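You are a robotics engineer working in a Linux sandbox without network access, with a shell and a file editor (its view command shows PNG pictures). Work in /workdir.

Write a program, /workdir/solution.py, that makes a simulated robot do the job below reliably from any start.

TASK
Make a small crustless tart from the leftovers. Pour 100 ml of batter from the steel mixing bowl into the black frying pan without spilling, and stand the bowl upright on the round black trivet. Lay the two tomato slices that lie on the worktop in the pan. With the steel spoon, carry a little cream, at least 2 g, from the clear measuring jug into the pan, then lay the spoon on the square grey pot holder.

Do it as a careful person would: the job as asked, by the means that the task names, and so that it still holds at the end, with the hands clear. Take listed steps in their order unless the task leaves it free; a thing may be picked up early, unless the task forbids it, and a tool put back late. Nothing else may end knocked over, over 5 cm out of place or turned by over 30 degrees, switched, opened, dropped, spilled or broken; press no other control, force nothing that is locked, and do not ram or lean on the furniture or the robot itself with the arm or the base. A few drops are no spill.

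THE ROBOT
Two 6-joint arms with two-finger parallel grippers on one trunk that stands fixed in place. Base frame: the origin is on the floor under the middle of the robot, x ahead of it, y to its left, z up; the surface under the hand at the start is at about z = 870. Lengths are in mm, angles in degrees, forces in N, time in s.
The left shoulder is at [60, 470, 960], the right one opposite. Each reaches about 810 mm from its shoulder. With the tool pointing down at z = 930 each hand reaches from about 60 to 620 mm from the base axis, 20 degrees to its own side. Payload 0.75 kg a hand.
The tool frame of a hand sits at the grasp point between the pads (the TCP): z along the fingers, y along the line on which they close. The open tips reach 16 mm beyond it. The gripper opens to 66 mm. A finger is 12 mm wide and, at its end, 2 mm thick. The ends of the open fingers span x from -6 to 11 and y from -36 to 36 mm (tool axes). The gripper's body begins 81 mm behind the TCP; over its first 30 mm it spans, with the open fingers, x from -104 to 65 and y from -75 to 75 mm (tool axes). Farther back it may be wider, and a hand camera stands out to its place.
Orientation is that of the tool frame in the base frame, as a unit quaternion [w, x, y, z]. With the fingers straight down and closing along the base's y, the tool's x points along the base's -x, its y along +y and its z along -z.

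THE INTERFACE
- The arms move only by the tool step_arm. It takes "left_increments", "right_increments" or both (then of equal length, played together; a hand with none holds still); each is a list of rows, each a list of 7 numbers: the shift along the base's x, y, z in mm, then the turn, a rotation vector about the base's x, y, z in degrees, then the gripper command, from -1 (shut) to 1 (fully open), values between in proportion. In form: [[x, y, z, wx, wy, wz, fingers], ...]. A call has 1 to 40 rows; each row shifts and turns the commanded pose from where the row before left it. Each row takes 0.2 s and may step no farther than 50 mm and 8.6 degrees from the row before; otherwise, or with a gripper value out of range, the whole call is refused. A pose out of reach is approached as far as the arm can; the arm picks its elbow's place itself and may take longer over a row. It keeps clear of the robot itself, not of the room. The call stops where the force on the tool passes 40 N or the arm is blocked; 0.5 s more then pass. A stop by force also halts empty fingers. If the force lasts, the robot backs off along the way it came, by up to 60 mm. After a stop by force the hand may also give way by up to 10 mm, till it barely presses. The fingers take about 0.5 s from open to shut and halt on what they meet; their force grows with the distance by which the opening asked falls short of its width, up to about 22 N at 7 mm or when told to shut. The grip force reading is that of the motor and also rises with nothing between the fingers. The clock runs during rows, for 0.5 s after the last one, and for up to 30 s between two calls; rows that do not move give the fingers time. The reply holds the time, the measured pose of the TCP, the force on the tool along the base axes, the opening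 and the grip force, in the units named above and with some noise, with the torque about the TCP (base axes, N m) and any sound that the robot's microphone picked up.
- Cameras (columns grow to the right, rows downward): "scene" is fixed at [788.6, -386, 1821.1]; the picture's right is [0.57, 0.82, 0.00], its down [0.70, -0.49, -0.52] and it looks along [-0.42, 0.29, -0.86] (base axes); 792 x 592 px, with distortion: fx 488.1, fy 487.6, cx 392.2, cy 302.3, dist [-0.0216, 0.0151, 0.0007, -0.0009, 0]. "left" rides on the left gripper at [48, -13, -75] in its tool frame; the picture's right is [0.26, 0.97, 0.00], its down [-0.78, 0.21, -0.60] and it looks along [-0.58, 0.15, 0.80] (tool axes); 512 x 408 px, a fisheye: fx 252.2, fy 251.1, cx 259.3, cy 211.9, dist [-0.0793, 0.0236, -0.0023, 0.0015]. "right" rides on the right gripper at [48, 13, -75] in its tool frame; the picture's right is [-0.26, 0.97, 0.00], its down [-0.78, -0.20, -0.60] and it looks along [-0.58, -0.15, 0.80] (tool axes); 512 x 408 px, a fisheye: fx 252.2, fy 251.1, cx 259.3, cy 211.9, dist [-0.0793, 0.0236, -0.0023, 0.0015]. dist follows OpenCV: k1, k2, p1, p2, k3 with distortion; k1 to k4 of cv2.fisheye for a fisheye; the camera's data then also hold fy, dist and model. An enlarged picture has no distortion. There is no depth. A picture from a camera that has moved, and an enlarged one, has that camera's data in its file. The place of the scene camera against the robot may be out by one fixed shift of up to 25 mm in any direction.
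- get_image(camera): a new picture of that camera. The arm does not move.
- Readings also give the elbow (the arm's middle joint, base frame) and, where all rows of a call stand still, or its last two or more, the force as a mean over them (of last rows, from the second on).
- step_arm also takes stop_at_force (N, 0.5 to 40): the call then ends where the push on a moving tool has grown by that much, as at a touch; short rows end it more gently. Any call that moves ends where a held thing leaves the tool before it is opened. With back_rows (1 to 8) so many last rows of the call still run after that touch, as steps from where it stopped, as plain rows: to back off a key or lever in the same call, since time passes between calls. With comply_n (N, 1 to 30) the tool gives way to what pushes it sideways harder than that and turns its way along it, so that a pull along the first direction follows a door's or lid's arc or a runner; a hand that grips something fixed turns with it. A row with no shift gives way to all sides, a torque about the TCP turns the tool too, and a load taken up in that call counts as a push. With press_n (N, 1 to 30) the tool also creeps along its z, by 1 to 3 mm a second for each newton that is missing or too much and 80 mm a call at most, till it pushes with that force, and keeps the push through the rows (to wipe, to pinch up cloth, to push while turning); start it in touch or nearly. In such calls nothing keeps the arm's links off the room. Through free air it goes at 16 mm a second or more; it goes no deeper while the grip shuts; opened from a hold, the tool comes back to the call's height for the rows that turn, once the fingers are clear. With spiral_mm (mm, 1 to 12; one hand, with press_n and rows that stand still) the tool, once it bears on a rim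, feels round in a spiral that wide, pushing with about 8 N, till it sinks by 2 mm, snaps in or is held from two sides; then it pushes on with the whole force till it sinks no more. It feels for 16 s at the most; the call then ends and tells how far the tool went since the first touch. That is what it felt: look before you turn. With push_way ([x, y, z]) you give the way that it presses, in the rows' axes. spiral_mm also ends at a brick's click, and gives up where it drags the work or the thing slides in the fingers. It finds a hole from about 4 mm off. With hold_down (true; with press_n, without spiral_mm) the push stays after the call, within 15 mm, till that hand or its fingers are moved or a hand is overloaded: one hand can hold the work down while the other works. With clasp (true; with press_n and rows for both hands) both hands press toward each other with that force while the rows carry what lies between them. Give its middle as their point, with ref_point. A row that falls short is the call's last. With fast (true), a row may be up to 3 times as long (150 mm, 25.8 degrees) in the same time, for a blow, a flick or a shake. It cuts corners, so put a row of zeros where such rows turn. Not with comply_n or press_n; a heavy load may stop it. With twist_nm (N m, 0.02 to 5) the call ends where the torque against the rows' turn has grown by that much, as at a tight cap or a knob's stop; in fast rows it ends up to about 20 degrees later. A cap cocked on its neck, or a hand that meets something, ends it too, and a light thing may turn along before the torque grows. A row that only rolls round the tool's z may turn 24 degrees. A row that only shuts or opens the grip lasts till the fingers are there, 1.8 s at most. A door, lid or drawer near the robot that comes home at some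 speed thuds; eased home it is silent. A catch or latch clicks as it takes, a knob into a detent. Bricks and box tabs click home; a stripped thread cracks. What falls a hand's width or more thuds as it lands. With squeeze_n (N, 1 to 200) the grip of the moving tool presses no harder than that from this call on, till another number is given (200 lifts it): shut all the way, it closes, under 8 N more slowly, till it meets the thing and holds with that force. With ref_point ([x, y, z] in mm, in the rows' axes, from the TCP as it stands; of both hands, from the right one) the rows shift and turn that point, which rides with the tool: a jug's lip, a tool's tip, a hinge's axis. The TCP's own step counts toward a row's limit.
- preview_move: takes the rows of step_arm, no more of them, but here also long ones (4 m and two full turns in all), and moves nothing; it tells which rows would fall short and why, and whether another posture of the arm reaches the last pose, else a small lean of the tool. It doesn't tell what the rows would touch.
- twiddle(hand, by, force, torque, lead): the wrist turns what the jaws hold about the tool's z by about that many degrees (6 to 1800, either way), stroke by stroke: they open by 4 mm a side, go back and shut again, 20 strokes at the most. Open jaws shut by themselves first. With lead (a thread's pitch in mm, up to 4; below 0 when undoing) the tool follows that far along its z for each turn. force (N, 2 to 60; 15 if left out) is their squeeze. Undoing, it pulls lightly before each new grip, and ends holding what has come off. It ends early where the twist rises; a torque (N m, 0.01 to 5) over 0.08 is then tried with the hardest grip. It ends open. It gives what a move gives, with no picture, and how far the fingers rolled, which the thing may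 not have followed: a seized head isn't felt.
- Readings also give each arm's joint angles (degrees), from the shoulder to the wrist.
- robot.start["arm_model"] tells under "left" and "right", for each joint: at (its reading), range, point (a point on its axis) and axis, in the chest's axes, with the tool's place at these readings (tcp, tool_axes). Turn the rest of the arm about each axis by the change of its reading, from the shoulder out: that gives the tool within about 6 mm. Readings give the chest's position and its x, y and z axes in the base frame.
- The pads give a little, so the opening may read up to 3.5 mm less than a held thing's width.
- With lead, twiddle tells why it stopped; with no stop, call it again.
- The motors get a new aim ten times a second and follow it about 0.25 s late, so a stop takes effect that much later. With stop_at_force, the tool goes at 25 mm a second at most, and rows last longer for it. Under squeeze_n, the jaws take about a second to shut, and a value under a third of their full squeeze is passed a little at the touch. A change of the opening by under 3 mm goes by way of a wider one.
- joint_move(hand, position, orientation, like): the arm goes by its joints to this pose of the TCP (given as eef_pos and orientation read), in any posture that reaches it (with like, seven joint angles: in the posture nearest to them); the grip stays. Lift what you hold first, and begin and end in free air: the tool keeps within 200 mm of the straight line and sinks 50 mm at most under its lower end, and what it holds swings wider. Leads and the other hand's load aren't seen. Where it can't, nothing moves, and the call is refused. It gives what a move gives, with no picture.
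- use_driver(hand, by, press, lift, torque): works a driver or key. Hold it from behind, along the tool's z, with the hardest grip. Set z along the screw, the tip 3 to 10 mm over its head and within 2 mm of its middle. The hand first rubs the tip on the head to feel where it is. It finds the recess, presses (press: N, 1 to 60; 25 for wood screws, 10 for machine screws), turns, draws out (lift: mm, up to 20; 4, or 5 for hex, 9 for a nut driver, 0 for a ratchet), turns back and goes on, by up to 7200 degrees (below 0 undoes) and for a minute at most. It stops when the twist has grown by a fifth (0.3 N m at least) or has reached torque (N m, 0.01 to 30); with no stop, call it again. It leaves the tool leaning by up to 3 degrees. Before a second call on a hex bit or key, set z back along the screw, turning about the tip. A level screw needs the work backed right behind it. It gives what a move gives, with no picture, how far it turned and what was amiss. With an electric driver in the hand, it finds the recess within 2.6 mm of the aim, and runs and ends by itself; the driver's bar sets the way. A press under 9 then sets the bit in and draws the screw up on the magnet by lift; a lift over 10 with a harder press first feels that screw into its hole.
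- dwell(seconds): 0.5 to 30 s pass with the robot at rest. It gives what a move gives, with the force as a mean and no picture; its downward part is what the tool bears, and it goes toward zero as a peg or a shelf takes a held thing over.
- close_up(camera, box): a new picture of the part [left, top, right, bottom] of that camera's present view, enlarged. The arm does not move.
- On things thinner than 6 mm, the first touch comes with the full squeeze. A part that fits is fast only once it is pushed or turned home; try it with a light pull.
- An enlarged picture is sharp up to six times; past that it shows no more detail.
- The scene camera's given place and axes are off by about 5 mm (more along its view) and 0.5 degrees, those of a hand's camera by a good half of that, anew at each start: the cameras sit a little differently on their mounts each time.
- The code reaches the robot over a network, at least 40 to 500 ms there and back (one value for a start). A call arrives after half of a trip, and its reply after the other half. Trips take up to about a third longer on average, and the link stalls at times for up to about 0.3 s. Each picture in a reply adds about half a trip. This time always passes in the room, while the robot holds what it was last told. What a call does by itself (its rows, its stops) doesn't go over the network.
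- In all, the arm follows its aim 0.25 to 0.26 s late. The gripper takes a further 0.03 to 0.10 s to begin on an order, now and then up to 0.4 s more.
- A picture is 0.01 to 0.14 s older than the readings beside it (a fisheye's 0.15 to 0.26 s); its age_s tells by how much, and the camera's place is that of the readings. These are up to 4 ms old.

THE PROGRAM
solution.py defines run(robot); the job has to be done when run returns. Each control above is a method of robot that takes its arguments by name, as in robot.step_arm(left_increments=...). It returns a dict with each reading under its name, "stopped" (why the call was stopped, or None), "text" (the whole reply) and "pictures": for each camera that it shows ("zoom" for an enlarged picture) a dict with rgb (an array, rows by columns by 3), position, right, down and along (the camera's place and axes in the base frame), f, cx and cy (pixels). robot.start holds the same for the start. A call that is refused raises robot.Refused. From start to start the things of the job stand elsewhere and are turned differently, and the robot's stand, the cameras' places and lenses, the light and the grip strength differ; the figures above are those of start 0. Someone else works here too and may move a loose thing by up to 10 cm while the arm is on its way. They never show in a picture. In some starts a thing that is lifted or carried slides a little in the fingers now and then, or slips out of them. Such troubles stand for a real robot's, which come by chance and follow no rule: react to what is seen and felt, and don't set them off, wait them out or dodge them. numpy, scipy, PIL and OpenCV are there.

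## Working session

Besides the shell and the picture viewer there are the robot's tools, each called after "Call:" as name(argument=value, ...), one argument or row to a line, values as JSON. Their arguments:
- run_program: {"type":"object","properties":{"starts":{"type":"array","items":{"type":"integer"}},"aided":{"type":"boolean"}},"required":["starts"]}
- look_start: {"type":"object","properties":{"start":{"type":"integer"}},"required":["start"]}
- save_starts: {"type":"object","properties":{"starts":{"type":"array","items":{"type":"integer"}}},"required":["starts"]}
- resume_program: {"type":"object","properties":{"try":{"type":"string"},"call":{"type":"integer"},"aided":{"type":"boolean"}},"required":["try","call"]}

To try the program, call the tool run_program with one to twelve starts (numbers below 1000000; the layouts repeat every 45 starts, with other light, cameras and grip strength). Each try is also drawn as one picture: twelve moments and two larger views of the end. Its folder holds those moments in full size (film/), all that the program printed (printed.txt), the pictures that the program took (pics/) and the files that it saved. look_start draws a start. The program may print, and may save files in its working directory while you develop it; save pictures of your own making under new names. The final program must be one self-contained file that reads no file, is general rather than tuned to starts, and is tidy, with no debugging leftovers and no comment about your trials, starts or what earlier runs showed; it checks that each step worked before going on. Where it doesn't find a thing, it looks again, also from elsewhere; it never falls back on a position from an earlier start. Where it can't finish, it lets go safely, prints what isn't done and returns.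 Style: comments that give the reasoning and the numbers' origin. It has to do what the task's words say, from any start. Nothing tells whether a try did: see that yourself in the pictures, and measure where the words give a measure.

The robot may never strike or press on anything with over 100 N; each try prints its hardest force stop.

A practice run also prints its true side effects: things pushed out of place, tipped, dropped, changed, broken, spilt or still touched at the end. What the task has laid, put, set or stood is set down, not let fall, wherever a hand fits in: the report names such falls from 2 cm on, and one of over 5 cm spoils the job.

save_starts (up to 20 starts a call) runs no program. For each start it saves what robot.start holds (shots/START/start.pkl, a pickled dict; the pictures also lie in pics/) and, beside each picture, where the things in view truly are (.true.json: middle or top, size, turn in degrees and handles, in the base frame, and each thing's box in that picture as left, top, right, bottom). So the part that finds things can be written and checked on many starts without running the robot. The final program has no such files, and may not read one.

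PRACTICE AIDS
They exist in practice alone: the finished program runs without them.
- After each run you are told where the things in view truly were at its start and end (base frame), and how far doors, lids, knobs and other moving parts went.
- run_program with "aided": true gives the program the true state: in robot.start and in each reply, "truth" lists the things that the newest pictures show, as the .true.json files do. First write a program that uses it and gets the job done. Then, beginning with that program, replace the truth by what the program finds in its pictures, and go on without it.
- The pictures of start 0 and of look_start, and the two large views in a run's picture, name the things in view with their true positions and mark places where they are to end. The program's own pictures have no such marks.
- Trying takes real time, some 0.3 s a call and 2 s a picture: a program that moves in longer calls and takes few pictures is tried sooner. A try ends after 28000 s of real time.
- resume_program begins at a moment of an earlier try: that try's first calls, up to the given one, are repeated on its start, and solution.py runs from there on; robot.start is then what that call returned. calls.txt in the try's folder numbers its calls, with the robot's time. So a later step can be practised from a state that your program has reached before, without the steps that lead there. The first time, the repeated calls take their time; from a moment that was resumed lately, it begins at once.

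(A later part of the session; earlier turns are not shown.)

```bash
cd /workdir; grep -n "lay_slice\|PRINT\|MOVED\|FIND slice" runs/046_start252/log.txt | cut -c1-190 | tail -105
```

```text
282:#232 t357.8/748 lay_slice/touch_down/shift r1 [535.8 -86.4 906.3] lag -2,6,-6 F 6,3,6 w38.9
283:#233 t358.8/750 lay_slice/touch_down/shift r1 [536.4 -86.1 903.3] lag -3,7,-7 F 7,6,7 w38.9
284:#234 t359.7/751 lay_slice/touch_down/shift r1 [536.5 -85.9 898.6] lag -4,7,-6 F 7,4,6 w38.9
285:#235 t360.6/754 lay_slice/touch_down/shift r1 [535.9 -85.9 893.7] lag -4,7,-5 F 8,5,6 w38.9
286:#236 t361.5/757 lay_slice/touch_down/shift r1 [535.8 -85.8 890.7] lag -4,7,-6 F 14,9,10 w38.9
287:#237 t362.5/760 lay_slice/touch_down/shift r1 [536.1 -85.5 890. ] lag -5,7,-9 F 21,14,16 w38.9
288:#238 t363.6/765 lay_slice/touch_down/relax r2 [533.2 -86.1 893.5] lag -2,7,0 F -24,-19,-3 w38.9
289:#239 t365.6/771 lay_slice/release/grip r1 [533.2 -85.9 893.7] lag -2,7,-1 F 3,2,0 w44.9
290:#240 t367.1/776 lay_slice/release/grip r1 [533.1 -85.8 893.6] lag -2,7,-1 F 9,7,3 w51.0
291:#241 t369.4/782 lay_slice/shift r8 [526.3 -92. 902.5] lag 1,7,25 F 5,4,-8 w51.0
292:#242 t371.6/786 lay_slice/shift r6 [ 522.2 -96.2 1006. ] lag -2,5,-4 F -15,-12,-4 w51.0
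293:#243 t372.8/789 lay_slice/look/wait [0.5]
294:#244 t/791 lay_slice/look ['right']
295:#245 t374.9/794 lay_slice/park/rise r5 [ 482.2 -133. 1066.3] lag -8,0,14 F 26,20,11 w51.0
296:#246 t378.9/800 lay_slice/park/swing r15 [ 63.8 -221.5 1124.8] lag -4,2,-5 F 1,12,10 w51.0
297:#247 t/802 lay_slice/look ['scene']
298:FIND slice v2 0.32 [531.9 -87.6] g-3.1
299:FIND slice v2 0.00 NO [ 536.1 -116.7] g-2.7
300:#248 t/805 lay_slice/locate/look ['scene']
302:#249 t/807 lay_slice/look ['scene']
303:FIND slice v1 0.60 [531.6 -91.4] g-3.7
304:FIND slice v1 0.00 NO [502.6 -87.4] g-0.2
305:#250 t/810 lay_slice/take_slice/locate/look ['scene']
306:FIND slice v1 0.94 [ 344.3 -122.9] g0.2
307:#251 t381.8/812 lay_slice/take_slice/approach/grip r1 [ 63.9 -222. 1124.4] lag -4,2,-4 F 0,12,9 w66.1
308:#252 t384.3/815 lay_slice/take_slice/approach/travel/swing r9 [ 333.8 -143.4 1086.3] lag 0,7,-6 F -10,-12,-8 w66.1
309:#253 t386.6/818 lay_slice/take_slice/approach/travel/settle r8 [ 336.3 -140.4 978.2] lag -3,4,-12 F 2,2,7 w66.1
310:#254 t387.8/821 lay_slice/take_slice/approach/travel/settle r2 [ 333.9 -136.5 966.4] lag -3,5,-12 F 2,0,6 w66.1
311:#255 t/823 lay_slice/take_slice/approach/locate/look ['scene']
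312:#256 t389.4/825 lay_slice/take_slice/approach/locate/look/wait [0.5]
313:#257 t/826 lay_slice/take_slice/approach/locate/look ['right']
314:FIND slice v2 0.74 [ 343.3 -122.1] g-0.4
315:#258 t393.0/832 lay_slice/take_slice/touch_down/settle r12 [ 342.1 -123.9 902.5] lag -2,6,-13 F 2,2,7 w66.1
316:#259 t393.9/833 lay_slice/take_slice/touch_down/shift r1 [ 342.7 -123. 898.5] lag -2,6,-13 F 2,3,7 w66.1
317:#260 t394.8/835 lay_slice/take_slice/touch_down/shift r1 [ 342.8 -123. 894.2] lag -2,6,-13 F 2,2,7 w66.1
318:#261 t395.7/836 lay_slice/take_slice/touch_down/shift r1 [ 343.1 -122.5 890. ] lag -2,6,-12 F 2,3,7 w66.1
319:#262 t396.6/840 lay_slice/take_slice/touch_down/shift r1 [ 343.2 -122.2 886.4] lag -2,5,-13 F 2,1,12 w65.8
320:#263 t397.6/842 lay_slice/take_slice/touch_down/shift r1 [ 343.4 -121.9 886.4] lag -2,5,-17 F 4,4,19 w65.8
321:#264 t398.7/843 lay_slice/take_slice/touch_down/relax r2 [ 339.8 -126.9 886.3] lag 1,10,3 F -4,-5,-7 w66.1
322:#265 t400.0/846 lay_slice/take_slice/take/grip r1 [ 340.2 -127.1 886.9] lag 1,10,3 F -2,-4,-6 w62.9
323:#266 t404.4/852 lay_slice/take_slice/take/grip r1 [ 341.4 -125.6 889.9] lag 0,9,0 F 4,4,-1 w0.0
324:PRINT Trouble: an opening of 0.0 mm is no hold on the tomato slice.
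330:#272 t/867 lay_slice/locate/look ['scene']
332:#273 t/870 lay_slice/look ['scene']
333:FIND slice v1 0.63 [531.7 -91.3] g-3.8
334:FIND slice v1 0.00 NO [503. -87.6] g-0.3
335:#274 t/872 lay_slice/take_slice/locate/look ['scene']
336:FIND slice v1 0.94 [ 357.1 -107.8] g0.3
337:#275 t416.3/874 lay_slice/take_slice/approach/grip r1 [ 62. -220.1 1126.9] lag -2,0,-7 F -3,0,2 w66.1
338:#276 t418.9/877 lay_slice/take_slice/approach/travel/swing r9 [ 344. -125.8 1085.9] lag 2,5,-6 F -11,-13,-8 w66.1
339:#277 t421.2/880 lay_slice/take_slice/approach/travel/settle r8 [ 348.1 -125.3 978.9] lag -2,4,-12 F 1,3,5 w66.1
340:#278 t422.3/882 lay_slice/take_slice/approach/travel/settle r2 [ 346.4 -121. 966. ] lag -2,4,-12 F 2,2,7 w66.1
341:#279 t/884 lay_slice/take_slice/approach/locate/look ['scene']
342:#280 t424.0/887 lay_slice/take_slice/approach/locate/look/wait [0.5]
343:#281 t/888 lay_slice/take_slice/approach/locate/look ['right']
344:FIND slice v2 0.74 [ 356. -106.9] g-0.3
345:#282 t427.5/895 lay_slice/take_slice/touch_down/settle r12 [ 354.9 -108.7 901.9] lag -1,6,-13 F 3,3,6 w66.1
346:#283 t428.4/896 lay_slice/take_slice/touch_down/shift r1 [ 355.8 -107.8 897.1] lag -1,6,-12 F 2,1,6 w66.1
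347:#284 t429.3/898 lay_slice/take_slice/touch_down/shift r1 [ 356. -106.9 892.6] lag -2,5,-12 F 2,2,7 w66.1
348:#285 t430.3/900 lay_slice/take_slice/touch_down/shift r1 [ 355.5 -106.7 888.4] lag -1,5,-12 F 2,2,6 w66.1
349:#286 t431.2/901 lay_slice/take_slice/touch_down/shift r1 [ 355.8 -106.2 886.1] lag -2,4,-13 F 5,5,15 w65.8
350:#287 t432.2/903 lay_slice/take_slice/touch_down/shift r1 [ 355.8 -106.1 886.1] lag -2,3,-17 F 4,5,18 w65.8
351:#288 t433.5/904 lay_slice/take_slice/touch_down/relax r3 [ 352.2 -111.7 887.1] lag 2,9,2 F -6,-8,-5 w66.1
352:#289 t434.6/907 lay_slice/take_slice/take/grip r1 [ 352.6 -111.4 887.4] lag 2,9,2 F -2,-3,-3 w60.0
353:#290 t436.6/910 lay_slice/take_slice/take/grip r1 [ 352.4 -111.6 888. ] lag 2,9,1 F -7,-8,-1 w47.0
354:#291 t438.9/914 lay_slice/settle r8 [ 350.3 -115.3 948.5] lag 1,7,12 F 1,0,-10 w47.0
355:#292 t440.0/917 lay_slice/settle r2 [ 354. -109.8 963. ] lag -1,5,10 F 7,8,-3 w47.0
356:#293 t442.8/922 lay_slice/settle r10 [477.5 -32.1 976.7] lag 2,5,-4 F -24,-24,-9 w47.0
357:#294 t443.9/924 lay_slice/settle r2 [480.1 -33.7 961.1] lag 0,5,-5 F -23,-24,-8 w47.0
358:#295 t/927 lay_slice/locate/look ['scene']
360:#296 t445.5/930 lay_slice/locate/look/wait [0.5]
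361:#297 t/932 lay_slice/locate/look ['right']
363:#298 t448.7/938 lay_slice/touch_down/settle r10 [485. -27.8 912.2] lag 0,4,-10 F 5,5,7 w47.0
364:#299 t449.9/941 lay_slice/touch_down/settle r1 [482.2 -30.7 891.6] lag 0,6,5 F 12,14,3 w47.0
365:#300 t451.0/944 lay_slice/touch_down/settle r2 [482.4 -30. 901.8] lag 1,7,9 F -14,-15,-6 w47.0
366:#301 t452.0/947 lay_slice/touch_down/settle r1 [483.2 -28.7 903. ] lag 1,7,12 F 6,8,0 w47.0
367:#302 t452.9/949 lay_slice/touch_down/settle r1 [483.4 -27.6 903.6] lag 1,5,15 F 20,23,3 w47.0
368:#303 t453.9/952 lay_slice/touch_down/settle r1 [484.8 -28.9 903.2] lag -1,5,18 F 21,22,2 w47.0
369:#304 t455.2/955 lay_slice/touch_down/shift r1 [482.4 -30.9 895.6] lag 0,7,22 F -17,-18,-6 w47.0 STOP stopped in row 1 (right hand): the force on the tool passed its limit at 40 N (the re
370:PRINT Trouble: the right arm was stopped in row 1 (right hand): the force on the tool passed its limit at 40 N (the readings are from after the stop); the commanded pose is now the measu
389:#323 t/1016 lay_slice/locate/look ['scene']
391:#324 t/1019 lay_slice/look ['scene']
392:FIND slice v1 0.64 [531.7 -91.3] g-3.8
393:FIND slice v1 0.00 NO [501.7 -84.7] g1.4
394:#325 t/1021 lay_slice/take_slice/locate/look ['scene']
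395:FIND slice v1 0.95 [ 357.2 -106.3] g0.5
396:#326 t491.9/1023 lay_slice/take_slice/approach/grip r1 [ 65.6 -214.8 1132.4] lag -6,-5,-12 F 2,11,7 w66.1 [('stops so far', '1, the hardest at 40 N')]
397:#327 t494.5/1026 lay_slice/take_slice/approach/travel/swing r9 [ 347.2 -118.8 1090.4] lag -1,-1,-10 F -13,-13,-9 w66.1 [('stops so far', '1, the hardest at 40 N')]
398:#328 t496.8/1029 lay_slice/take_slice/approach/travel/settle r8 [ 350. -118.8 984. ] lag -3,-1,-18 F 2,2,7 w66.1 [('stops so far', '1, the hardest at 40 N')]
399:#329 t497.9/1031 lay_slice/take_slice/approach/travel/settle r2 [ 347. -119.6 966.9] lag -4,0,-18 F 2,2,6 w66.1 [('stops so far', '1, the hardest at 40 N')]
400:#330 t/1034 lay_slice/take_slice/approach/locate/look ['scene']
401:#331 t499.6/1036 lay_slice/take_slice/approach/locate/look/wait [0.5] [('stops so far', '1, the hardest at 40 N')]
402:#332 t/1038 lay_slice/take_slice/approach/locate/look ['right']
403:FIND slice v2 0.76 [ 356.1 -105.4] g-0.5
404:#333 t503.1/1043 lay_slice/take_slice/touch_down/settle r12 [ 355.9 -105.1 901.7] lag -4,-1,-18 F 1,-1,6 w66.1 [('stops so far', '1, the hardest at 40 N')]
405:#334 t504.1/1045 lay_slice/take_slice/touch_down/shift r1 [ 356.1 -104.5 898.7] lag -4,-2,-19 F 3,1,7 w66.1 [('stops so far', '1, the hardest at 40 N')]
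406:#335 t505.0/1046 lay_slice/take_slice/touch_down/shift r1 [ 355.9 -104.9 894.5] lag -4,-2,-19 F 3,2,7 w66.1 [('stops so far', '1, the hardest at 40 N')]
407:#336 t505.9/1048 lay_slice/take_slice/touch_down/shift r1 [ 355.4 -105.4 890.3] lag -3,-2,-19 F 2,2,7 w66.1 [('stops so far', '1, the hardest at 40 N')]
408:#337 t506.8/1049 lay_slice/take_slice/touch_down/shift r1 [ 355.4 -105.4 886.4] lag -3,-3,-19 F 2,2,10 w65.8 [('stops so far', '1, the hardest at 40 N')]
409:#338 t507.8/1051 lay_slice/take_slice/touch_down/shift r1 [ 355.3 -105.4 886.3] lag -3,-3,-22 F 1,0,16 w65.8 [('stops so far', '1, the hardest at 40 N')]
410:#339 t509.1/1054 lay_slice/take_slice/touch_down/relax r3 [ 352.5 -109.9 889.4] lag 0,2,0 F -5,-5,-6 w66.1 [('stops so far', '1, the hardest at 40 N')]
411:#340 t511.0/1057 lay_slice/take_slice/take/grip r1 [ 353.1 -110.1 890.6] lag 0,2,-1 F -3,-3,-7 w60.0 [('stops so far', '1, the hardest at 40 N')]
412:#341 t515.5/1065 lay_slice/take_slice/take/grip r1 [ 353.9 -109.6 892.1] lag -1,1,-3 F -1,-2,-5 w0.0 [('stops so far', '1, the hardest at 40 N')]
413:PRINT Trouble: an opening of 0.0 mm is no hold on the tomato slice.
419:PRINT Not done: laying the second slice in the pan; carrying cream into the pan; laying the spoon on the pot holder; seeing that the tart is whole
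```

```bash
cd /workdir; for d in runs/046_start* ; do echo "== $d"; grep -B2 -A2 "take_slice/touch_down/relax" $d/log.txt | grep -v '^--' | sed -e 's/lay_slice\/take_slice\///' -e "s/\[('stops.*//" | cut -d' ' -f3- ; done
```

```text
== runs/046_start226
touch_down/shift r1 [348.6 12.3 886.8] lag 0,2,-6 F 6,16,14 w66.0
touch_down/shift r1 [348.5 12.3 886.9] lag -1,2,-10 F 6,14,17 w66.0
touch_down/relax r2 [347.3 11.4 886.7] lag 0,3,3 F -7,-13,-2 w66.0
take/grip r1 [347.1 11.3 886.6] lag 1,4,3 F 0,1,3 w58.1
take/grip r1 [347.2 11.1 886.6] lag 1,4,3 F 0,1,3 w38.9
touch_down/shift r1 [349.8 -73.1 887.3] lag -1,2,-4 F 2,4,6 w66.0
touch_down/shift r1 [350. -73.1 887. ] lag -1,2,-8 F 2,4,13 w66.0
touch_down/relax r2 [348.2 -74.7 886.6] lag 0,4,4 F -5,-8,-3 w66.0
take/grip r1 [348. -75.6 887. ] lag 1,5,3 F -7,-8,-1 w60.1
take/grip r1 [347.7 -75.4 887. ] lag 1,5,3 F 1,2,3 w46.9
== runs/046_start229
touch_down/shift r1 [320.6 -31.7 887. ] lag 1,1,-7 F 2,2,7 w65.9
touch_down/shift r1 [320.6 -31.5 886.7] lag 1,1,-11 F 5,6,16 w65.8
touch_down/relax r2 [319.4 -34.1 886.8] lag 2,3,3 F -5,-8,-1 w65.9
take/grip r1 [319.3 -34.5 886.8] lag 2,4,3 F 2,4,1 w57.9
take/grip r1 [319. -34.3 886.9] lag 3,4,3 F -1,-3,-1 w39.2
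touch_down/shift r1 [ 342.1 -154.1 886.2] lag 1,2,-10 F 2,0,13 w65.9
touch_down/shift r1 [ 342.2 -154.1 886.2] lag 1,2,-14 F 1,-3,19 w65.9
touch_down/relax r2 [ 338.9 -157.6 886.6] lag 5,5,3 F -6,-7,-5 w65.9
take/grip r1 [ 339.8 -156.8 888.1] lag 4,4,1 F -6,-8,-5 w57.8
take/grip r1 [ 339. -155.8 888.4] lag 5,3,1 F 1,0,1 w46.9
== runs/046_start231
touch_down/shift r1 [357. -70.8 887.4] lag 6,0,-6 F -1,-1,10 w66.0
touch_down/shift r1 [357.1 -70.4 887.4] lag 5,-1,-10 F 3,6,15 w65.4
touch_down/relax r2 [356.3 -72.6 887.5] lag 6,2,3 F -8,-11,-3 w66.0
take/grip r1 [355.7 -73.1 887.5] lag 7,2,3 F -8,-12,-2 w58.0
take/grip r1 [356. -73. 888.8] lag 6,2,1 F -3,-4,1 w47.1
touch_down/shift r1 [310.5 57.4 887.6] lag 3,1,-4 F 7,15,10 w66.0
touch_down/shift r1 [310.5 57.3 887.6] lag 3,1,-8 F 8,16,14 w66.0
touch_down/relax r2 [310.3 57. 887.6] lag 3,1,3 F 4,7,0 w66.0
take/grip r1 [310.3 55.5 887.5] lag 3,3,3 F 2,3,1 w60.1
take/grip r1 [309.3 54.9 887.5] lag 4,3,3 F 4,7,4 w39.1
== runs/046_start234
== runs/046_start236
touch_down/shift r1 [302. -15.2 888.1] lag 4,1,-7 F 2,6,10 w65.8
touch_down/shift r1 [302.1 -15.2 888.1] lag 4,1,-11 F 4,11,16 w65.8
touch_down/relax r2 [300.5 -19.2 888. ] lag 6,5,3 F -7,-12,-3 w65.8
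take/grip r1 [300.9 -19.5 888.3] lag 5,5,3 F -5,-11,-1 w57.6
take/grip r1 [300.9 -19.2 888.5] lag 5,5,2 F -2,-3,0 w39.1
touch_down/shift r1 [ 293.6 -153.2 888.1] lag 3,-1,-8 F 1,3,11 w66.0
touch_down/shift r1 [ 293.9 -153.3 888. ] lag 3,-1,-12 F -2,1,19 w65.8
touch_down/relax r2 [ 290.9 -158.4 887.9] lag 6,4,3 F -5,-5,-7 w66.0
take/grip r1 [ 291.1 -158.2 888.3] lag 6,4,2 F 0,1,-4 w57.8
take/grip r1 [ 291.8 -158.1 889. ] lag 5,4,2 F -2,-1,0 w47.0
== runs/046_start241
touch_down/shift r1 [ 296.5 -196.4 888.1] lag 2,3,-11 F 0,-2,18 w65.5
touch_down/shift r1 [ 296.7 -196.2 888.2] lag 2,3,-15 F 0,-2,27 w65.5
touch_down/relax r2 [ 293.3 -200.3 888. ] lag 6,7,3 F -5,-5,-6 w65.5
take/grip r1 [ 293.7 -200.4 888.4] lag 5,7,2 F -6,-6,-6 w57.7
take/grip r1 [ 294.4 -200.2 889.2] lag 5,6,2 F -1,-3,0 w46.8
touch_down/shift r1 [260.8 -57.7 888.8] lag 5,3,-8 F 2,5,11 w65.9
touch_down/shift r1 [261.1 -57.6 888.7] lag 5,3,-11 F 2,2,16 w65.9
touch_down/relax r2 [259.1 -61.6 888.3] lag 7,7,3 F -6,-12,-4 w65.9
take/grip r1 [259.4 -61.7 888.6] lag 6,7,3 F -2,-5,-2 w58.9
take/grip r1 [259.7 -61.3 889.6] lag 6,6,2 F -3,-5,1 w39.0
== runs/046_start245
touch_down/shift r1 [384.2 -61.8 895.5] lag 4,5,-4 F -4,-4,4 w66.0
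touch_down/shift r1 [385.1 -60.3 894.6] lag 3,3,-7 F 3,2,6 w66.0
touch_down/relax r2 [383. -63.1 893. ] lag 5,5,5 F -6,-9,-4 w66.0
take/grip r1 [383.3 -63.2 893.2] lag 5,6,4 F -5,-7,-2 w58.0
take/grip r1 [382.8 -62.7 894.3] lag 5,5,3 F -2,-2,1 w0.0
touch_down/shift r1 [384.3 -63.1 887.2] lag 2,4,-8 F 4,4,10 w65.9
touch_down/shift r1 [384.4 -63.1 887.1] lag 1,4,-12 F 2,0,16 w65.9
touch_down/relax r2 [382.7 -64.8 887.4] lag 3,6,3 F 0,-2,-2 w66.0
take/grip r1 [381.8 -65. 887.3] lag 4,6,3 F -1,-3,-3 w61.3
take/grip r1 [381.6 -65.2 887.4] lag 4,6,3 F 0,-1,-1 w46.9
touch_down/shift r1 [387.4 74.5 886.3] lag 3,5,-1 F 10,14,10 w65.7
touch_down/shift r1 [387.4 74.4 886.3] lag 2,4,-5 F 10,16,13 w65.7
touch_down/relax r1 [386.5 73.2 886.4] lag 3,6,3 F -15,-23,-3 w65.8
take/grip r1 [386.5 73.1 886.5] lag 3,6,3 F -10,-16,-1 w59.9
take/grip r1 [386.7 73.1 886.5] lag 3,6,3 F -7,-11,1 w39.0
== runs/046_start249
touch_down/shift r1 [403.2 6.4 888.1] lag 1,5,-7 F 0,2,8 w66.0
touch_down/shift r1 [403.1 6.6 887.8] lag 1,5,-11 F 2,6,16 w66.0
touch_down/relax r2 [401.9 5.4 887.8] lag 2,6,3 F -8,-14,-2 w65.8
take/grip r1 [402.1 5.2 889.4] lag 2,6,1 F -10,-17,-2 w58.0
take/grip r1 [402.8 6.3 890.4] lag 1,5,1 F -4,-7,1 w39.0
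touch_down/shift r1 [360.4 -85.9 887.1] lag -1,5,-11 F 3,4,14 w66.0
touch_down/shift r1 [360.5 -85.9 887.1] lag -2,5,-15 F 2,1,16 w66.0
touch_down/relax r2 [357.1 -89.3 887.2] lag 1,9,3 F -5,-8,-4 w66.0
take/grip r1 [356.6 -89. 887.4] lag 2,8,3 F -4,-5,-4 w62.8
take/grip r1 [355.8 -88.1 888.3] lag 3,7,2 F -1,-1,0 w47.1
== runs/046_start252
touch_down/shift r1 [352.1 13.1 887.3] lag -1,4,-11 F 8,18,17 w65.5
touch_down/shift r1 [352.1 13.4 887.3] lag -1,3,-15 F 6,17,19 w66.1
touch_down/relax r2 [350.8 9.4 887.5] lag 0,7,3 F -10,-17,-4 w66.1
take/grip r1 [351.3 9.2 887.8] lag 0,7,3 F -10,-18,-3 w58.0
take/grip r1 [352.6 8.7 887.9] lag -1,8,2 F -7,-12,1 w38.9
touch_down/shift r1 [ 343.2 -122.2 886.4] lag -2,5,-13 F 2,1,12 w65.8
touch_down/shift r1 [ 343.4 -121.9 886.4] lag -2,5,-17 F 4,4,19 w65.8
touch_down/relax r2 [ 339.8 -126.9 886.3] lag 1,10,3 F -4,-5,-7 w66.1
take/grip r1 [ 340.2 -127.1 886.9] lag 1,10,3 F -2,-4,-6 w62.9
take/grip r1 [ 341.4 -125.6 889.9] lag 0,9,0 F 4,4,-1 w0.0
touch_down/shift r1 [ 355.8 -106.2 886.1] lag -2,4,-13 F 5,5,15 w65.8
touch_down/shift r1 [ 355.8 -106.1 886.1] lag -2,3,-17 F 4,5,18 w65.8
touch_down/relax r3 [ 352.2 -111.7 887.1] lag 2,9,2 F -6,-8,-5 w66.1
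take/grip r1 [ 352.6 -111.4 887.4] lag 2,9,2 F -2,-3,-3 w60.0
take/grip r1 [ 352.4 -111.6 888. ] lag 2,9,1 F -7,-8,-1 w47.0
touch_down/shift r1 [ 355.4 -105.4 886.4] lag -3,-3,-19 F 2,2,10 w65.8 
touch_down/shift r1 [ 355.3 -105.4 886.3] lag -3,-3,-22 F 1,0,16 w65.8 
touch_down/relax r3 [ 352.5 -109.9 889.4] lag 0,2,0 F -5,-5,-6 w66.1 
take/grip r1 [ 353.1 -110.1 890.6] lag 0,2,-1 F -3,-3,-7 w60.0 
take/grip r1 [ 353.9 -109.6 892.1] lag -1,1,-3 F -1,-2,-5 w0.0 
== runs/046_start256
touch_down/shift r1 [276.9 66.3 885.8] lag 3,4,-6 F 1,4,9 w65.9
touch_down/shift r1 [276.9 66.6 885.7] lag 4,4,-10 F 2,8,14 w65.9
touch_down/relax r2 [276.9 65.5 887.9] lag 4,5,1 F -10,-25,-2 w65.9
take/grip r1 [278.2 65.6 889.1] lag 2,5,0 F -7,-18,-1 w58.0
take/grip r1 [278. 66.8 890.8] lag 2,4,-2 F -6,-16,-2 w0.0
touch_down/shift r1 [289.7 55.4 885.9] lag 4,2,-8 F 1,6,7 w65.9
touch_down/shift r1 [290. 55.6 885.5] lag 4,1,-11 F 4,12,15 w65.9
touch_down/relax r2 [289.9 52.9 886.4] lag 4,4,2 F -10,-21,-2 w65.9
take/grip r1 [290.9 53.3 889.3] lag 3,4,-1 F -8,-18,-1 w59.2
take/grip r1 [291.1 53.6 890.5] lag 2,3,-2 F -10,-20,-2 w0.0
== runs/046_start261
touch_down/shift r1 [359.9 8.7 889.1] lag 1,2,-6 F 5,8,15 w65.9
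touch_down/shift r1 [359.8 8.8 889.1] lag 0,1,-10 F 3,6,17 w66.0
touch_down/relax r2 [359.1 8. 889.3] lag 1,2,3 F -6,-6,-4 w66.0
take/grip r1 [360.1 6.9 889.1] lag 0,3,3 F 3,3,4 w58.2
take/grip r1 [359.1 7. 889.3] lag 1,3,3 F -3,-3,2 w39.2
touch_down/shift r1 [384.6 -73.1 888.8] lag -1,4,-3 F 4,2,7 w66.0
touch_down/shift r1 [384.9 -72.8 888.7] lag -1,3,-6 F 5,3,17 w65.8
touch_down/relax r1 [384.5 -73.3 888.7] lag -1,4,3 F -3,-5,0 w65.9
take/grip r1 [382.6 -74.3 888.9] lag 1,5,3 F -5,-5,3 w57.8
take/grip r1 [382.7 -73.8 889.1] lag 1,4,3 F -5,-6,2 w47.0
== runs/046_start269
touch_down/shift r1 [322.5 -84.8 887.2] lag 0,-1,-6 F 1,3,13 w65.9
touch_down/shift r1 [322.7 -84.8 887.2] lag -1,-2,-10 F 2,6,19 w66.0
touch_down/relax r2 [320.9 -86.5 887.6] lag 1,0,3 F -6,-8,-2 w66.0
take/grip r1 [320.3 -87.4 887.4] lag 2,1,3 F -3,-4,1 w58.0
take/grip r1 [320.5 -87.4 887.4] lag 1,1,3 F -1,-3,2 w47.1
touch_down/shift r1 [312.6 33.9 887.2] lag 3,-1,-1 F 2,3,6 w66.0
touch_down/shift r1 [313. 34. 886.7] lag 3,-1,-4 F 4,12,15 w65.7
touch_down/relax r1 [312.6 33.7 886.7] lag 3,-1,3 F -5,-9,1 w65.8
take/grip r1 [313.3 33.4 886.8] lag 2,-1,3 F -2,-4,1 w59.9
take/grip r1 [315.2 31.8 886.6] lag 1,1,3 F 3,6,8 w39.3
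```

```bash
cd /workdir; grep -n "stand_bowl\|PRINT\|MOVED\|FIND bowl\|recover\|HELD\|GAUGE" runs/046_start234/log.txt | cut -c1-170 | tail -125 | head -100; echo; grep -n "stand_bowl/touch\|PRINT\|GAUGE" runs/046_start252/log.txt | cut -c1-150
```

```text
423:#370 t563.9/1144 stand_bowl/take_bowl/locate/look_round/park/swing r12 [ 59.1 -216.8 1126.6] lag 1,-3,-7 F 1,11,7 w59.9
424:#371 t/1147 stand_bowl/take_bowl/locate/look ['scene']
425:FIND bowl v7 0.20 [ 352.3 -378. ] g-0.0
426:#372 t565.2/1148 stand_bowl/take_bowl/approach/grip r1 [ 58.3 -217.3 1126.6] lag 2,-3,-7 F -1,10,7 w59.9
427:#373 t570.1/1155 stand_bowl/take_bowl/approach/travel/swing r21 [ 234.9 -414.3 1089.4] lag 1,0,-9 F 7,3,9 w59.9
428:#374 t571.6/1157 stand_bowl/take_bowl/approach/travel/settle r4 [ 234.3 -415.3 1032.3] lag 1,1,-10 F 7,1,8 w59.9
429:#375 t572.5/1158 stand_bowl/take_bowl/approach/travel/settle r1 [ 235.4 -415.4 1023.3] lag 2,1,-10 F 5,4,7 w59.9
430:#376 t/1161 stand_bowl/take_bowl/approach/locate/look ['scene']
431:#377 t574.1/1162 stand_bowl/take_bowl/approach/locate/look/wait [0.5]
432:#378 t/1164 stand_bowl/take_bowl/approach/locate/look ['right']
433:FIND bowl v2 0.12 NO [ 346.9 -375.6] g-0.0
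434:#379 t575.9/1166 stand_bowl/take_bowl/approach/locate/look_round/rise r4 [ 229.9 -417.4 1086. ] lag 5,2,-6 F -5,-3,-11 w59.9
435:#380 t580.4/1173 stand_bowl/take_bowl/approach/locate/look_round/swing r18 [ 308. -262.2 1205.7] lag 5,5,-6 F -6,-6,-9 w59.9
436:#381 t581.6/1174 stand_bowl/take_bowl/approach/locate/look_round/look/wait [0.5]
437:#382 t/1176 stand_bowl/take_bowl/approach/locate/look_round/look ['right']
438:#383 t583.8/1179 stand_bowl/take_bowl/approach/locate/look_round/swing r6 [ 416.1 -303.8 1114.3] lag 6,3,-4 F -12,-5,-8 w59.9
439:#384 t585.0/1180 stand_bowl/take_bowl/approach/locate/look_round/look/wait [0.5]
440:#385 t/1182 stand_bowl/take_bowl/approach/locate/look_round/look ['right']
441:#386 t588.4/1186 stand_bowl/take_bowl/approach/locate/look_round/swing r12 [ 451. -328.6 1135.2] lag 4,2,-5 F -15,1,-11 w59.9
442:#387 t589.6/1188 stand_bowl/take_bowl/approach/locate/look_round/look/wait [0.5]
443:#388 t/1190 stand_bowl/take_bowl/approach/locate/look_round/look ['right']
444:#389 t592.2/1193 stand_bowl/take_bowl/approach/locate/look_round/swing r8 [ 506. -212.7 1104. ] lag 4,3,-4 F -18,-9,-10 w59.9
445:#390 t593.4/1194 stand_bowl/take_bowl/approach/locate/look_round/look/wait [0.5]
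446:#391 t/1196 stand_bowl/take_bowl/approach/locate/look_round/look ['right']
447:#392 t598.0/1202 stand_bowl/take_bowl/approach/locate/look_round/swing r18 [ 444.7 -85.6 1087.9] lag -3,-3,12 F 18,18,10 w59.9
448:#393 t599.2/1204 stand_bowl/take_bowl/approach/locate/look_round/look/wait [0.5]
449:#394 t/1205 stand_bowl/take_bowl/approach/locate/look_round/look ['right']
450:#395 t601.5/1208 stand_bowl/take_bowl/approach/locate/look_round/swing r6 [ 247.9 -56.3 1124.4] lag 2,-6,6 F 3,19,6 w59.9
451:#396 t602.7/1210 stand_bowl/take_bowl/approach/locate/look_round/look/wait [0.5]
452:#397 t/1211 stand_bowl/take_bowl/approach/locate/look_round/look ['right']
453:#398 t606.1/1215 stand_bowl/take_bowl/approach/locate/look_round/park/swing r12 [ 59.8 -215.8 1126.1] lag 0,-4,-6 F -1,11,7 w59.9
454:#399 t/1219 stand_bowl/take_bowl/approach/locate/look ['scene']
455:FIND bowl v7 0.23 [ 352.6 -378. ] g-0.0
456:#400 t607.4/1220 stand_bowl/take_bowl/approach/grip r1 [ 59.3 -216.8 1125.5] lag 1,-3,-5 F 0,11,7 w59.9
457:#401 t612.3/1227 stand_bowl/take_bowl/approach/travel/swing r21 [ 235.7 -415.6 1088.6] lag 0,1,-9 F 7,3,10 w59.9
458:#402 t613.8/1229 stand_bowl/take_bowl/approach/travel/settle r4 [ 234.5 -415.9 1032.1] lag 2,1,-9 F 8,0,7 w59.9
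459:#403 t614.7/1230 stand_bowl/take_bowl/approach/travel/settle r1 [ 235.3 -415.3 1023. ] lag 2,2,-9 F 6,3,8 w59.9
460:#404 t/1232 stand_bowl/take_bowl/approach/locate/look ['scene']
461:#405 t616.3/1234 stand_bowl/take_bowl/approach/locate/look/wait [0.5]
462:#406 t/1235 stand_bowl/take_bowl/approach/locate/look ['right']
463:FIND bowl v2 0.06 NO [ 347.8 -373.5] g-0.0
464:#407 t618.1/1238 stand_bowl/take_bowl/approach/locate/look_round/rise r4 [ 232.8 -416.8 1084.5] lag 3,1,-5 F -5,-4,-11 w59.9
465:#408 t622.4/1243 stand_bowl/take_bowl/approach/locate/look_round/swing r18 [ 310. -260.8 1204.7] lag 3,3,-5 F -7,-7,-10 w59.9
466:#409 t623.6/1244 stand_bowl/take_bowl/approach/locate/look_round/look/wait [0.5]
467:#410 t/1246 stand_bowl/take_bowl/approach/locate/look_round/look ['right']
468:#411 t625.8/1248 stand_bowl/take_bowl/approach/locate/look_round/swing r6 [ 417.4 -301.9 1113.5] lag 5,1,-3 F -12,-5,-8 w59.9
469:#412 t627.1/1250 stand_bowl/take_bowl/approach/locate/look_round/look/wait [0.5]
470:#413 t/1252 stand_bowl/take_bowl/approach/locate/look_round/look ['right']
471:#414 t630.5/1256 stand_bowl/take_bowl/approach/locate/look_round/swing r12 [ 452.2 -328.4 1134.6] lag 2,2,-5 F -15,-1,-10 w59.9
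472:#415 t631.6/1257 stand_bowl/take_bowl/approach/locate/look_round/look/wait [0.5]
473:#416 t/1259 stand_bowl/take_bowl/approach/locate/look_round/look ['right']
474:#417 t634.3/1263 stand_bowl/take_bowl/approach/locate/look_round/swing r8 [ 505.8 -213.2 1102.2] lag 5,3,-2 F -19,-9,-10 w59.9
475:#418 t635.5/1264 stand_bowl/take_bowl/approach/locate/look_round/look/wait [0.5]
476:#419 t/1266 stand_bowl/take_bowl/approach/locate/look_round/look ['right']
477:#420 t640.1/1272 stand_bowl/take_bowl/approach/locate/look_round/swing r18 [ 443.6 -86.6 1088.3] lag -2,-2,12 F 19,18,10 w59.9
478:#421 t641.3/1274 stand_bowl/take_bowl/approach/locate/look_round/look/wait [0.5]
479:#422 t/1276 stand_bowl/take_bowl/approach/locate/look_round/look ['right']
480:#423 t643.5/1279 stand_bowl/take_bowl/approach/locate/look_round/swing r6 [ 248.1 -57.1 1124.2] lag 2,-5,6 F 3,18,6 w59.9
481:#424 t644.7/1280 stand_bowl/take_bowl/approach/locate/look_round/look/wait [0.5]
482:#425 t/1282 stand_bowl/take_bowl/approach/locate/look_round/look ['right']
483:#426 t648.1/1286 stand_bowl/take_bowl/approach/locate/look_round/park/swing r12 [ 59. -216.5 1127.6] lag 1,-3,-8 F 1,11,8 w59.9
484:#427 t/1290 stand_bowl/take_bowl/approach/locate/look ['scene']
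485:FIND bowl v7 0.21 [ 352.6 -378.3] g-0.0
486:#428 t649.5/1292 stand_bowl/take_bowl/approach/grip r1 [ 58.4 -217.4 1127.1] lag 2,-2,-7 F 1,10,7 w59.9
487:#429 t654.4/1299 stand_bowl/take_bowl/approach/travel/swing r21 [ 234.1 -415.4 1088.6] lag 2,1,-9 F 6,4,9 w59.9
488:#430 t655.9/1301 stand_bowl/take_bowl/approach/travel/settle r4 [ 234.2 -415.5 1032.1] lag 2,1,-9 F 8,3,7 w59.9
489:#431 t656.8/1302 stand_bowl/take_bowl/approach/travel/settle r1 [ 235.5 -415.6 1023.1] lag 2,1,-10 F 5,3,7 w59.9
490:#432 t/1305 stand_bowl/take_bowl/approach/locate/look ['scene']
491:#433 t658.4/1307 stand_bowl/take_bowl/approach/locate/look/wait [0.5]
492:#434 t/1309 stand_bowl/take_bowl/approach/locate/look ['right']
493:FIND bowl v2 0.13 NO [ 347.3 -376. ] g-0.0
494:#435 t660.2/1311 stand_bowl/take_bowl/approach/locate/look_round/rise r4 [ 231.6 -418.2 1087.1] lag 4,2,-7 F -5,-3,-11 w59.9
495:#436 t664.6/1316 stand_bowl/take_bowl/approach/locate/look_round/swing r18 [ 309.8 -262.4 1205.9] lag 3,5,-6 F -6,-7,-11 w59.9
496:#437 t665.8/1317 stand_bowl/take_bowl/approach/locate/look_round/look/wait [0.5]
497:#438 t/1319 stand_bowl/take_bowl/approach/locate/look_round/look ['right']
498:#439 t668.0/1322 stand_bowl/take_bowl/approach/locate/look_round/swing r6 [ 415.5 -302. 1115.7] lag 7,1,-6 F -12,-6,-8 w59.9
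499:#440 t669.2/1324 stand_bowl/take_bowl/approach/locate/look_round/look/wait [0.5]
500:#441 t/1326 stand_bowl/take_bowl/approach/locate/look_round/look ['right']
501:#442 t672.6/1331 stand_bowl/take_bowl/approach/locate/look_round/swing r12 [ 452.7 -328. 1135.2] lag 2,2,-5 F -14,-1,-10 w59.9
502:#443 t673.8/1332 stand_bowl/take_bowl/approach/locate/look_round/look/wait [0.5]
503:#444 t/1334 stand_bowl/take_bowl/approach/locate/look_round/look ['right']
504:#445 t676.5/1338 stand_bowl/take_bowl/approach/locate/look_round/swing r8 [ 506.5 -213.7 1103. ] lag 4,4,-3 F -19,-10,-11 w59.9
505:#446 t677.7/1339 stand_bowl/take_bowl/approach/locate/look_round/look/wait [0.5]
506:#447 t/1341 stand_bowl/take_bowl/approach/locate/look_round/look ['right']
507:#448 t682.4/1347 stand_bowl/take_bowl/approach/locate/look_round/swing r18 [ 444.2 -87.1 1087.8] lag -3,-1,12 F 12,12,4 w59.9
508:#449 t683.5/1349 stand_bowl/take_bowl/approach/locate/look_round/look/wait [0.5]
509:#450 t/1351 stand_bowl/take_bowl/approach/locate/look_round/look ['right']
510:#451 t685.8/1355 stand_bowl/take_bowl/approach/locate/look_round/swing r6 [ 249.3 -56.6 1126.4] lag 1,-5,4 F 4,18,7 w59.9
511:#452 t687.0/1357 stand_bowl/take_bowl/approach/locate/look_round/look/wait [0.5]
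512:#453 t/1358 stand_bowl/take_bowl/approach/locate/look_round/look ['right']
513:#454 t690.4/1363 stand_bowl/take_bowl/approach/locate/look_round/park/swing r12 [ 60.1 -218.1 1127.6] lag 0,-2,-8 F 0,10,8 w59.9
514:#455 t/1366 stand_bowl/take_bowl/approach/locate/look ['scene']
515:FIND bowl v7 0.23 [ 352.5 -377.9] g-0.0
516:#456 t691.8/1368 stand_bowl/take_bowl/approach/grip r1 [ 59.3 -219. 1127.1] lag 1,-1,-7 F 0,11,7 w59.9
517:#457 t696.7/1374 stand_bowl/take_bowl/approach/travel/swing r21 [ 234. -415.3 1089. ] lag 2,1,-9 F 6,3,9 w59.9
518:#458 t698.2/1377 stand_bowl/take_bowl/approach/travel/settle r4 [ 233.8 -415.8 1032.4] lag 2,1,-10 F 9,4,7 w59.9
519:#459 t699.3/1378 stand_bowl/take_bowl/approach/travel/settle r1 [ 235. -415.7 1024.4] lag 3,2,-11 F 2,2,8 w59.9
520:#460 t/1381 stand_bowl/take_bowl/approach/locate/look ['scene']
521:#461 t700.9/1382 stand_bowl/take_bowl/approach/locate/look/wait [0.5]
522:#462 t/1384 stand_bowl/take_bowl/approach/locate/look ['right']

88:GAUGE 152.1 slip[ 1. 0.7 -0.2 0.7 2.4 -1.6]
118:GAUGE 52.2 slip[ 0.1 1.7 -2.3 2.5 2.1 -2.1]
119:PRINT Poured 100 ml of batter.
136:#101 t164.5/388 stand_bowl/touch_down/settle r10 [ 551.1 -324.1 983.2] lag 0,0,15 F 17,6,1 w11.0
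137:#102 t165.4/389 stand_bowl/touch_down/settle r1 [ 551.3 -323.7 981.6] lag 0,1,8 F 12,3,3 w11.0
138:#103 t166.3/391 stand_bowl/touch_down/settle r1 [ 551.5 -323.1 980.4] lag 1,1,3 F 8,2,4 w11.0
139:#104 t167.3/393 stand_bowl/touch_down/settle r1 [ 550.5 -322.5 976.2] lag 3,1,2 F -12,-4,-5 w11.0
140:#105 t168.2/395 stand_bowl/touch_down/shift r1 [ 550.9 -322.7 972.7] lag 3,0,1 F -6,0,0 w11.0
141:#106 t169.1/397 stand_bowl/touch_down/shift r1 [ 552.5 -322.6 971.8] lag 2,0,-2 F 3,2,4 w11.0
142:#107 t170.0/400 stand_bowl/touch_down/shift r1 [ 553.3 -323.6 967.4] lag 1,1,-2 F 2,1,4 w11.0
143:#108 t171.0/402 stand_bowl/touch_down/shift r1 [ 552.1 -324.2 962.2] lag 2,2,0 F 3,1,4 w11.0
144:#109 t171.9/404 stand_bowl/touch_down/shift r1 [ 552.8 -323.6 959.5] lag 1,2,-2 F 1,1,4 w11.0
145:#110 t172.9/406 stand_bowl/touch_down/shift r1 [ 554.5 -322.8 958.3] lag -1,2,-5 F 6,1,9 w11.0
146:#111 t173.8/408 stand_bowl/touch_down/shift r1 [ 554.5 -323.1 955.8] lag -2,2,-6 F 10,2,11 w11.0
147:#112 t174.7/410 stand_bowl/touch_down/shift r1 [ 553.4 -323. 951.4] lag -2,2,-6 F 12,3,12 w11.3
148:#113 t175.7/412 stand_bowl/touch_down/shift r1 [ 553.5 -322.9 949.7] lag -3,2,-8 F 12,3,12 w11.6
149:#114 t176.6/414 stand_bowl/touch_down/shift r1 [ 553.6 -322.9 948.7] lag -4,2,-11 F 12,1,14 w11.6
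150:#115 t177.7/417 stand_bowl/touch_down/relax r2 [ 553.6 -322.6 948.9] lag 0,0,3 F 0,0,0 w11.6
151:PRINT Trouble: the bowl has sunk past the trivet's height.
223:#180 t289.2/619 stand_bowl/touch_down/settle r10 [ 549.9 -321.2 986.9] lag -3,4,16 F 21,7,1 w10.4
224:#181 t290.1/621 stand_bowl/touch_down/settle r1 [ 549.9 -321.2 986.7] lag -1,4,7 F 7,2,1 w10.4
225:#182 t291.1/622 stand_bowl/touch_down/settle r1 [ 550.1 -320.6 985.7] lag 0,3,-1 F -4,-1,1 w10.4
226:#183 t292.0/624 stand_bowl/touch_down/settle r1 [ 550.5 -321.8 973.9] lag 2,4,2 F -20,-5,-8 w10.4
227:#184 t292.9/626 stand_bowl/touch_down/settle r1 [ 552.7 -321.4 976.9] lag 1,4,2 F -19,-5,-7 w10.4
228:#185 t294.0/628 stand_bowl/touch_down/shift r1 [ 555. -320.6 977. ] lag -2,3,-2 F 3,1,5 w10.4
229:#186 t294.9/630 stand_bowl/touch_down/shift r1 [ 553.2 -321.3 969.7] lag -2,4,2 F 7,1,3 w10.4
230:#187 t295.8/632 stand_bowl/touch_down/shift r1 [ 552.4 -321.4 966.3] lag -2,4,1 F 7,2,3 w10.4
231:#188 t296.8/633 stand_bowl/touch_down/shift r1 [ 552.5 -321.4 963.3] lag -2,4,0 F 6,1,4 w10.4
232:#189 t297.7/635 stand_bowl/touch_down/shift r1 [ 551.8 -321.6 959.9] lag -2,4,-1 F 7,1,5 w10.4
233:#190 t298.7/637 stand_bowl/touch_down/shift r1 [ 553.1 -321. 958.3] lag -3,4,-3 F 9,2,8 w10.4
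234:#191 t299.6/639 stand_bowl/touch_down/shift r1 [ 553.7 -320.9 956.7] lag -4,4,-5 F 13,4,11 w10.4
235:#192 t300.5/641 stand_bowl/touch_down/shift r1 [ 553.3 -320.6 955.8] lag -5,3,-8 F 13,4,12 w10.4
236:#193 t301.6/645 stand_bowl/touch_down/relax r2 [ 552.3 -322.8 957.2] lag 1,2,2 F -17,-4,-6 w10.4
324:PRINT Trouble: an opening of 0.0 mm is no hold on the tomato slice.
370:PRINT Trouble: the right arm was stopped in row 1 (right hand): the force on the tool passed its limit at 40 N (the readings are from after the st
413:PRINT Trouble: an opening of 0.0 mm is no hold on the tomato slice.
419:PRINT Not done: laying the second slice in the pan; carrying cream into the pan; laying the spoon on the pot holder; seeing that the tart is whole
```

```bash
cd /workdir; grep -n "stand_bowl/touch\|PRINT\|MOVED\|FIND bowl\|recover\|GAUGE" runs/046_start234/log.txt | cut -c1-150 | head -62; for d in runs/046_start*; do echo $d $(grep "FIND bowl" $d/log.txt | head -9 | awk '{print $3":"$4}'); done
```

```text
42:FIND bowl v1 0.07 NO [838.7 457.1] g0.0
49:FIND bowl v13 0.25 [ 343.8 -379.8] g-0.0
60:FIND bowl v1 0.01 NO [ 362.8 -398.5] g-0.0
81:FIND bowl v7 0.20 [ 343.3 -378.5] g-0.0
89:FIND bowl v2 0.06 NO [ 338.7 -373.2] g-0.0
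111:FIND bowl v7 0.20 [ 343.5 -378.7] g0.0
119:FIND bowl v2 0.15 [ 349.4 -375.6] g0.0
135:GAUGE 152.8 slip[1.9 0.3 0. 0.6 1.1 0.7]
162:GAUGE 57.4 slip[ 1.6 0.5 0. 0.6 0.5 -0.2]
163:PRINT Poured 95 ml of batter.
180:#142 t226.3/491 stand_bowl/touch_down/settle r10 [ 507.9 -315.1 987.5] lag 0,1,8 F 12,4,0 w11.2
181:#143 t227.4/493 stand_bowl/touch_down/settle r2 [ 508.7 -313.7 986.2] lag 2,2,-1 F -1,-2,2 w11.2
182:#144 t228.3/495 stand_bowl/touch_down/settle r1 [ 507.8 -311.9 973.1] lag 5,1,4 F -17,-6,-8 w11.2
183:#145 t229.2/496 stand_bowl/touch_down/settle r1 [ 509.9 -312.5 975. ] lag 6,0,6 F -17,-6,-7 w11.2
184:#146 t230.2/498 stand_bowl/touch_down/settle r1 [ 511.8 -313.6 978. ] lag 4,1,5 F -9,-4,-4 w11.2
185:#147 t231.1/499 stand_bowl/touch_down/shift r1 [ 514.4 -313.7 978.5] lag 1,1,1 F 3,-1,3 w11.2
186:#148 t231.9/501 stand_bowl/touch_down/shift r1 [ 512.7 -313.9 973.9] lag 1,2,1 F 4,1,4 w11.2
187:#149 t232.9/502 stand_bowl/touch_down/shift r1 [ 511.1 -313.6 969.4] lag 2,2,2 F 8,3,3 w11.2
188:#150 t233.8/504 stand_bowl/touch_down/shift r1 [ 510.2 -313.3 965.8] lag 2,2,1 F 6,1,2 w11.2
189:#151 t234.7/506 stand_bowl/touch_down/shift r1 [ 510.8 -312.8 964.7] lag 2,2,-2 F 4,1,4 w11.2
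190:#152 t235.7/508 stand_bowl/touch_down/shift r1 [ 510.7 -312.8 961.5] lag 2,1,-2 F 4,0,5 w11.2
191:#153 t236.6/510 stand_bowl/touch_down/shift r1 [ 510.8 -312.6 957.4] lag 2,1,-2 F 2,0,4 w11.2
192:#154 t237.5/512 stand_bowl/touch_down/shift r1 [ 512.6 -312.2 956.3] lag 0,0,-5 F 7,3,9 w11.2
193:#155 t238.4/514 stand_bowl/touch_down/shift r1 [ 512.8 -312.2 954.3] lag -1,0,-7 F 9,3,12 w11.0
194:#156 t239.3/516 stand_bowl/touch_down/shift r1 [ 512.3 -312.1 951.5] lag -2,0,-9 F 10,4,14 w11.2
195:#157 t240.2/517 stand_bowl/touch_down/shift r1 [ 512.4 -312.4 950.4] lag -3,-1,-12 F 8,3,14 w11.3
196:#158 t241.3/520 stand_bowl/touch_down/relax r2 [ 511.3 -311.9 950.8] lag 1,-1,3 F 2,0,0 w11.3
197:PRINT Trouble: the bowl has sunk past the trivet's height.
198:#159 t242.2/522 recover/grip r1 [ 511.4 -311.9 951. ] lag 1,-1,2 F 3,1,0 w11.3
199:#160 t247.6/532 recover/put_back/carry/settle r23 [ 512.2 -312.5 1051. ] lag 2,0,15 F -6,-3,-12 w11.0
200:#161 t248.7/536 recover/put_back/carry/settle r2 [ 515.8 -311.3 1059.1] lag 1,-1,23 F -1,1,-10 w11.0
201:#162 t249.5/537 recover/put_back/carry/settle r1 [ 517. -311.7 1069.2] lag -2,-1,20 F 18,7,3 w11.0
202:#163 t257.2/552 recover/put_back/carry r35 [ 256.6 -406.8 1092.8] lag -1,0,-4 F 8,5,5 w11.0
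203:#164 t261.6/561 recover/put_back/carry/touch_down/settle r18 [ 252.9 -407.7 990.1] lag 2,1,-9 F 1,0,5 w11.0
204:#165 t263.1/564 recover/put_back/carry/touch_down/settle r4 [ 252.6 -407.9 960. ] lag 3,2,-9 F -2,2,6 w11.0
205:#166 t264.0/566 recover/put_back/carry/touch_down/shift r1 [ 253.7 -407.5 956.4] lag 3,2,-9 F 0,-2,5 w11.0
206:#167 t264.9/568 recover/put_back/carry/touch_down/shift r1 [ 253.5 -407.2 953. ] lag 3,2,-10 F -1,-1,6 w11.0
207:#168 t265.8/570 recover/put_back/carry/touch_down/shift r1 [ 254.4 -406.9 949.1] lag 3,2,-10 F 0,-2,5 w11.0
208:#169 t266.7/572 recover/put_back/carry/touch_down/shift r1 [ 253.7 -406.4 944.6] lag 3,1,-10 F 0,-2,6 w11.0
209:#170 t267.6/574 recover/put_back/carry/touch_down/shift r1 [ 253.5 -406.3 941.4] lag 3,1,-10 F 0,-1,5 w11.0
210:#171 t268.5/575 recover/put_back/carry/touch_down/shift r1 [ 255.9 -406.2 939.9] lag 1,0,-13 F -4,1,11 w11.0
211:#172 t269.6/578 recover/put_back/carry/touch_down/relax r2 [ 250.5 -409.2 942.5] lag 5,3,0 F 4,-1,-14 w11.0
212:#173 t270.7/579 recover/put_back/release/grip r1 [ 251.9 -408.4 945.2] lag 4,2,-2 F 2,-1,-10 w16.9
213:#174 t271.8/581 recover/put_back/release/grip r1 [ 252.1 -408.2 945.7] lag 4,2,-3 F 1,2,-8 w50.9
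214:#175 t274.7/586 recover/put_back/shift r11 [ 225.3 -414.8 1041.2] lag 1,2,-3 F 4,0,-9 w50.9
215:#176 t276.0/588 recover/put_back/park/rise r3 [ 222.3 -415.7 1086. ] lag 3,1,-6 F -7,0,-11 w50.9
216:#177 t280.9/595 recover/put_back/park/swing r21 [ 59.9 -222.2 1126.5] lag 0,2,-6 F 1,-9,-12 w50.9
237:FIND bowl v7 0.00 NO [ 573. -293.2] g-0.0
239:FIND bowl v1 0.01 NO [ 370.4 -390.9] g-0.0
260:FIND bowl v7 0.21 [ 352.7 -378.1] g-0.0
268:FIND bowl v2 0.13 NO [ 347.2 -376.1] g-0.0
290:FIND bowl v7 0.21 [ 352.7 -378.2] g-0.0
298:FIND bowl v2 0.14 NO [ 347.2 -375.9] g-0.0
320:FIND bowl v7 0.21 [ 352.5 -377.9] g-0.0
328:FIND bowl v2 0.05 NO [ 347.7 -373.4] g0.0
350:FIND bowl v7 0.25 [ 352.3 -378.2] g-0.0
358:FIND bowl v2 0.14 NO [ 347.3 -376. ] g-0.0
380:FIND bowl v7 0.22 [ 352.3 -378.1] g-0.0
381:PRINT Trouble: the mixing bowl does not stay put.
402:FIND bowl v7 0.00 NO [ 573. -292.9] g0.0
404:FIND bowl v1 0.01 NO [ 369.5 -393.9] g-0.0
425:FIND bowl v7 0.20 [ 352.3 -378. ] g-0.0
runs/046_start226 v1:0.91 v13:0.71 v1:0.91 v2:0.71 v2:0.49
runs/046_start229 v1:0.78 v13:0.63 v1:0.81 v2:0.56 v2:0.45
runs/046_start231 v1:0.72 v13:0.63 v1:0.84 v2:0.56 v2:0.51
runs/046_start234 v1:0.07 v13:0.25 v1:0.01 v7:0.20 v2:0.06 v7:0.20 v2:0.15 v7:0.00 v1:0.01
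runs/046_start236 v1:0.47 v13:0.60 v1:0.82 v2:0.52 v2:0.50
runs/046_start241 v1:0.62 v13:0.55 v1:0.74 v2:0.49 v2:0.39
runs/046_start245 v1:0.29 v13:0.70 v1:0.82 v2:0.60 v2:0.50
runs/046_start249 v1:0.87 v13:0.60 v1:0.89 v2:0.55 v2:0.59
runs/046_start252 v1:0.29 v13:0.64 v1:0.78 v2:0.50 v7:0.00 v1:0.69 v2:0.43 v2:0.38
runs/046_start256 v1:0.38 v13:0.49 v1:0.58 v2:0.54 v2:0.48
runs/046_start261 v1:0.81 v13:0.59 v1:0.87 v2:0.60 v2:0.54
runs/046_start269 v1:0.89 v13:0.63 v1:0.89 v2:0.60 v2:0.44
```

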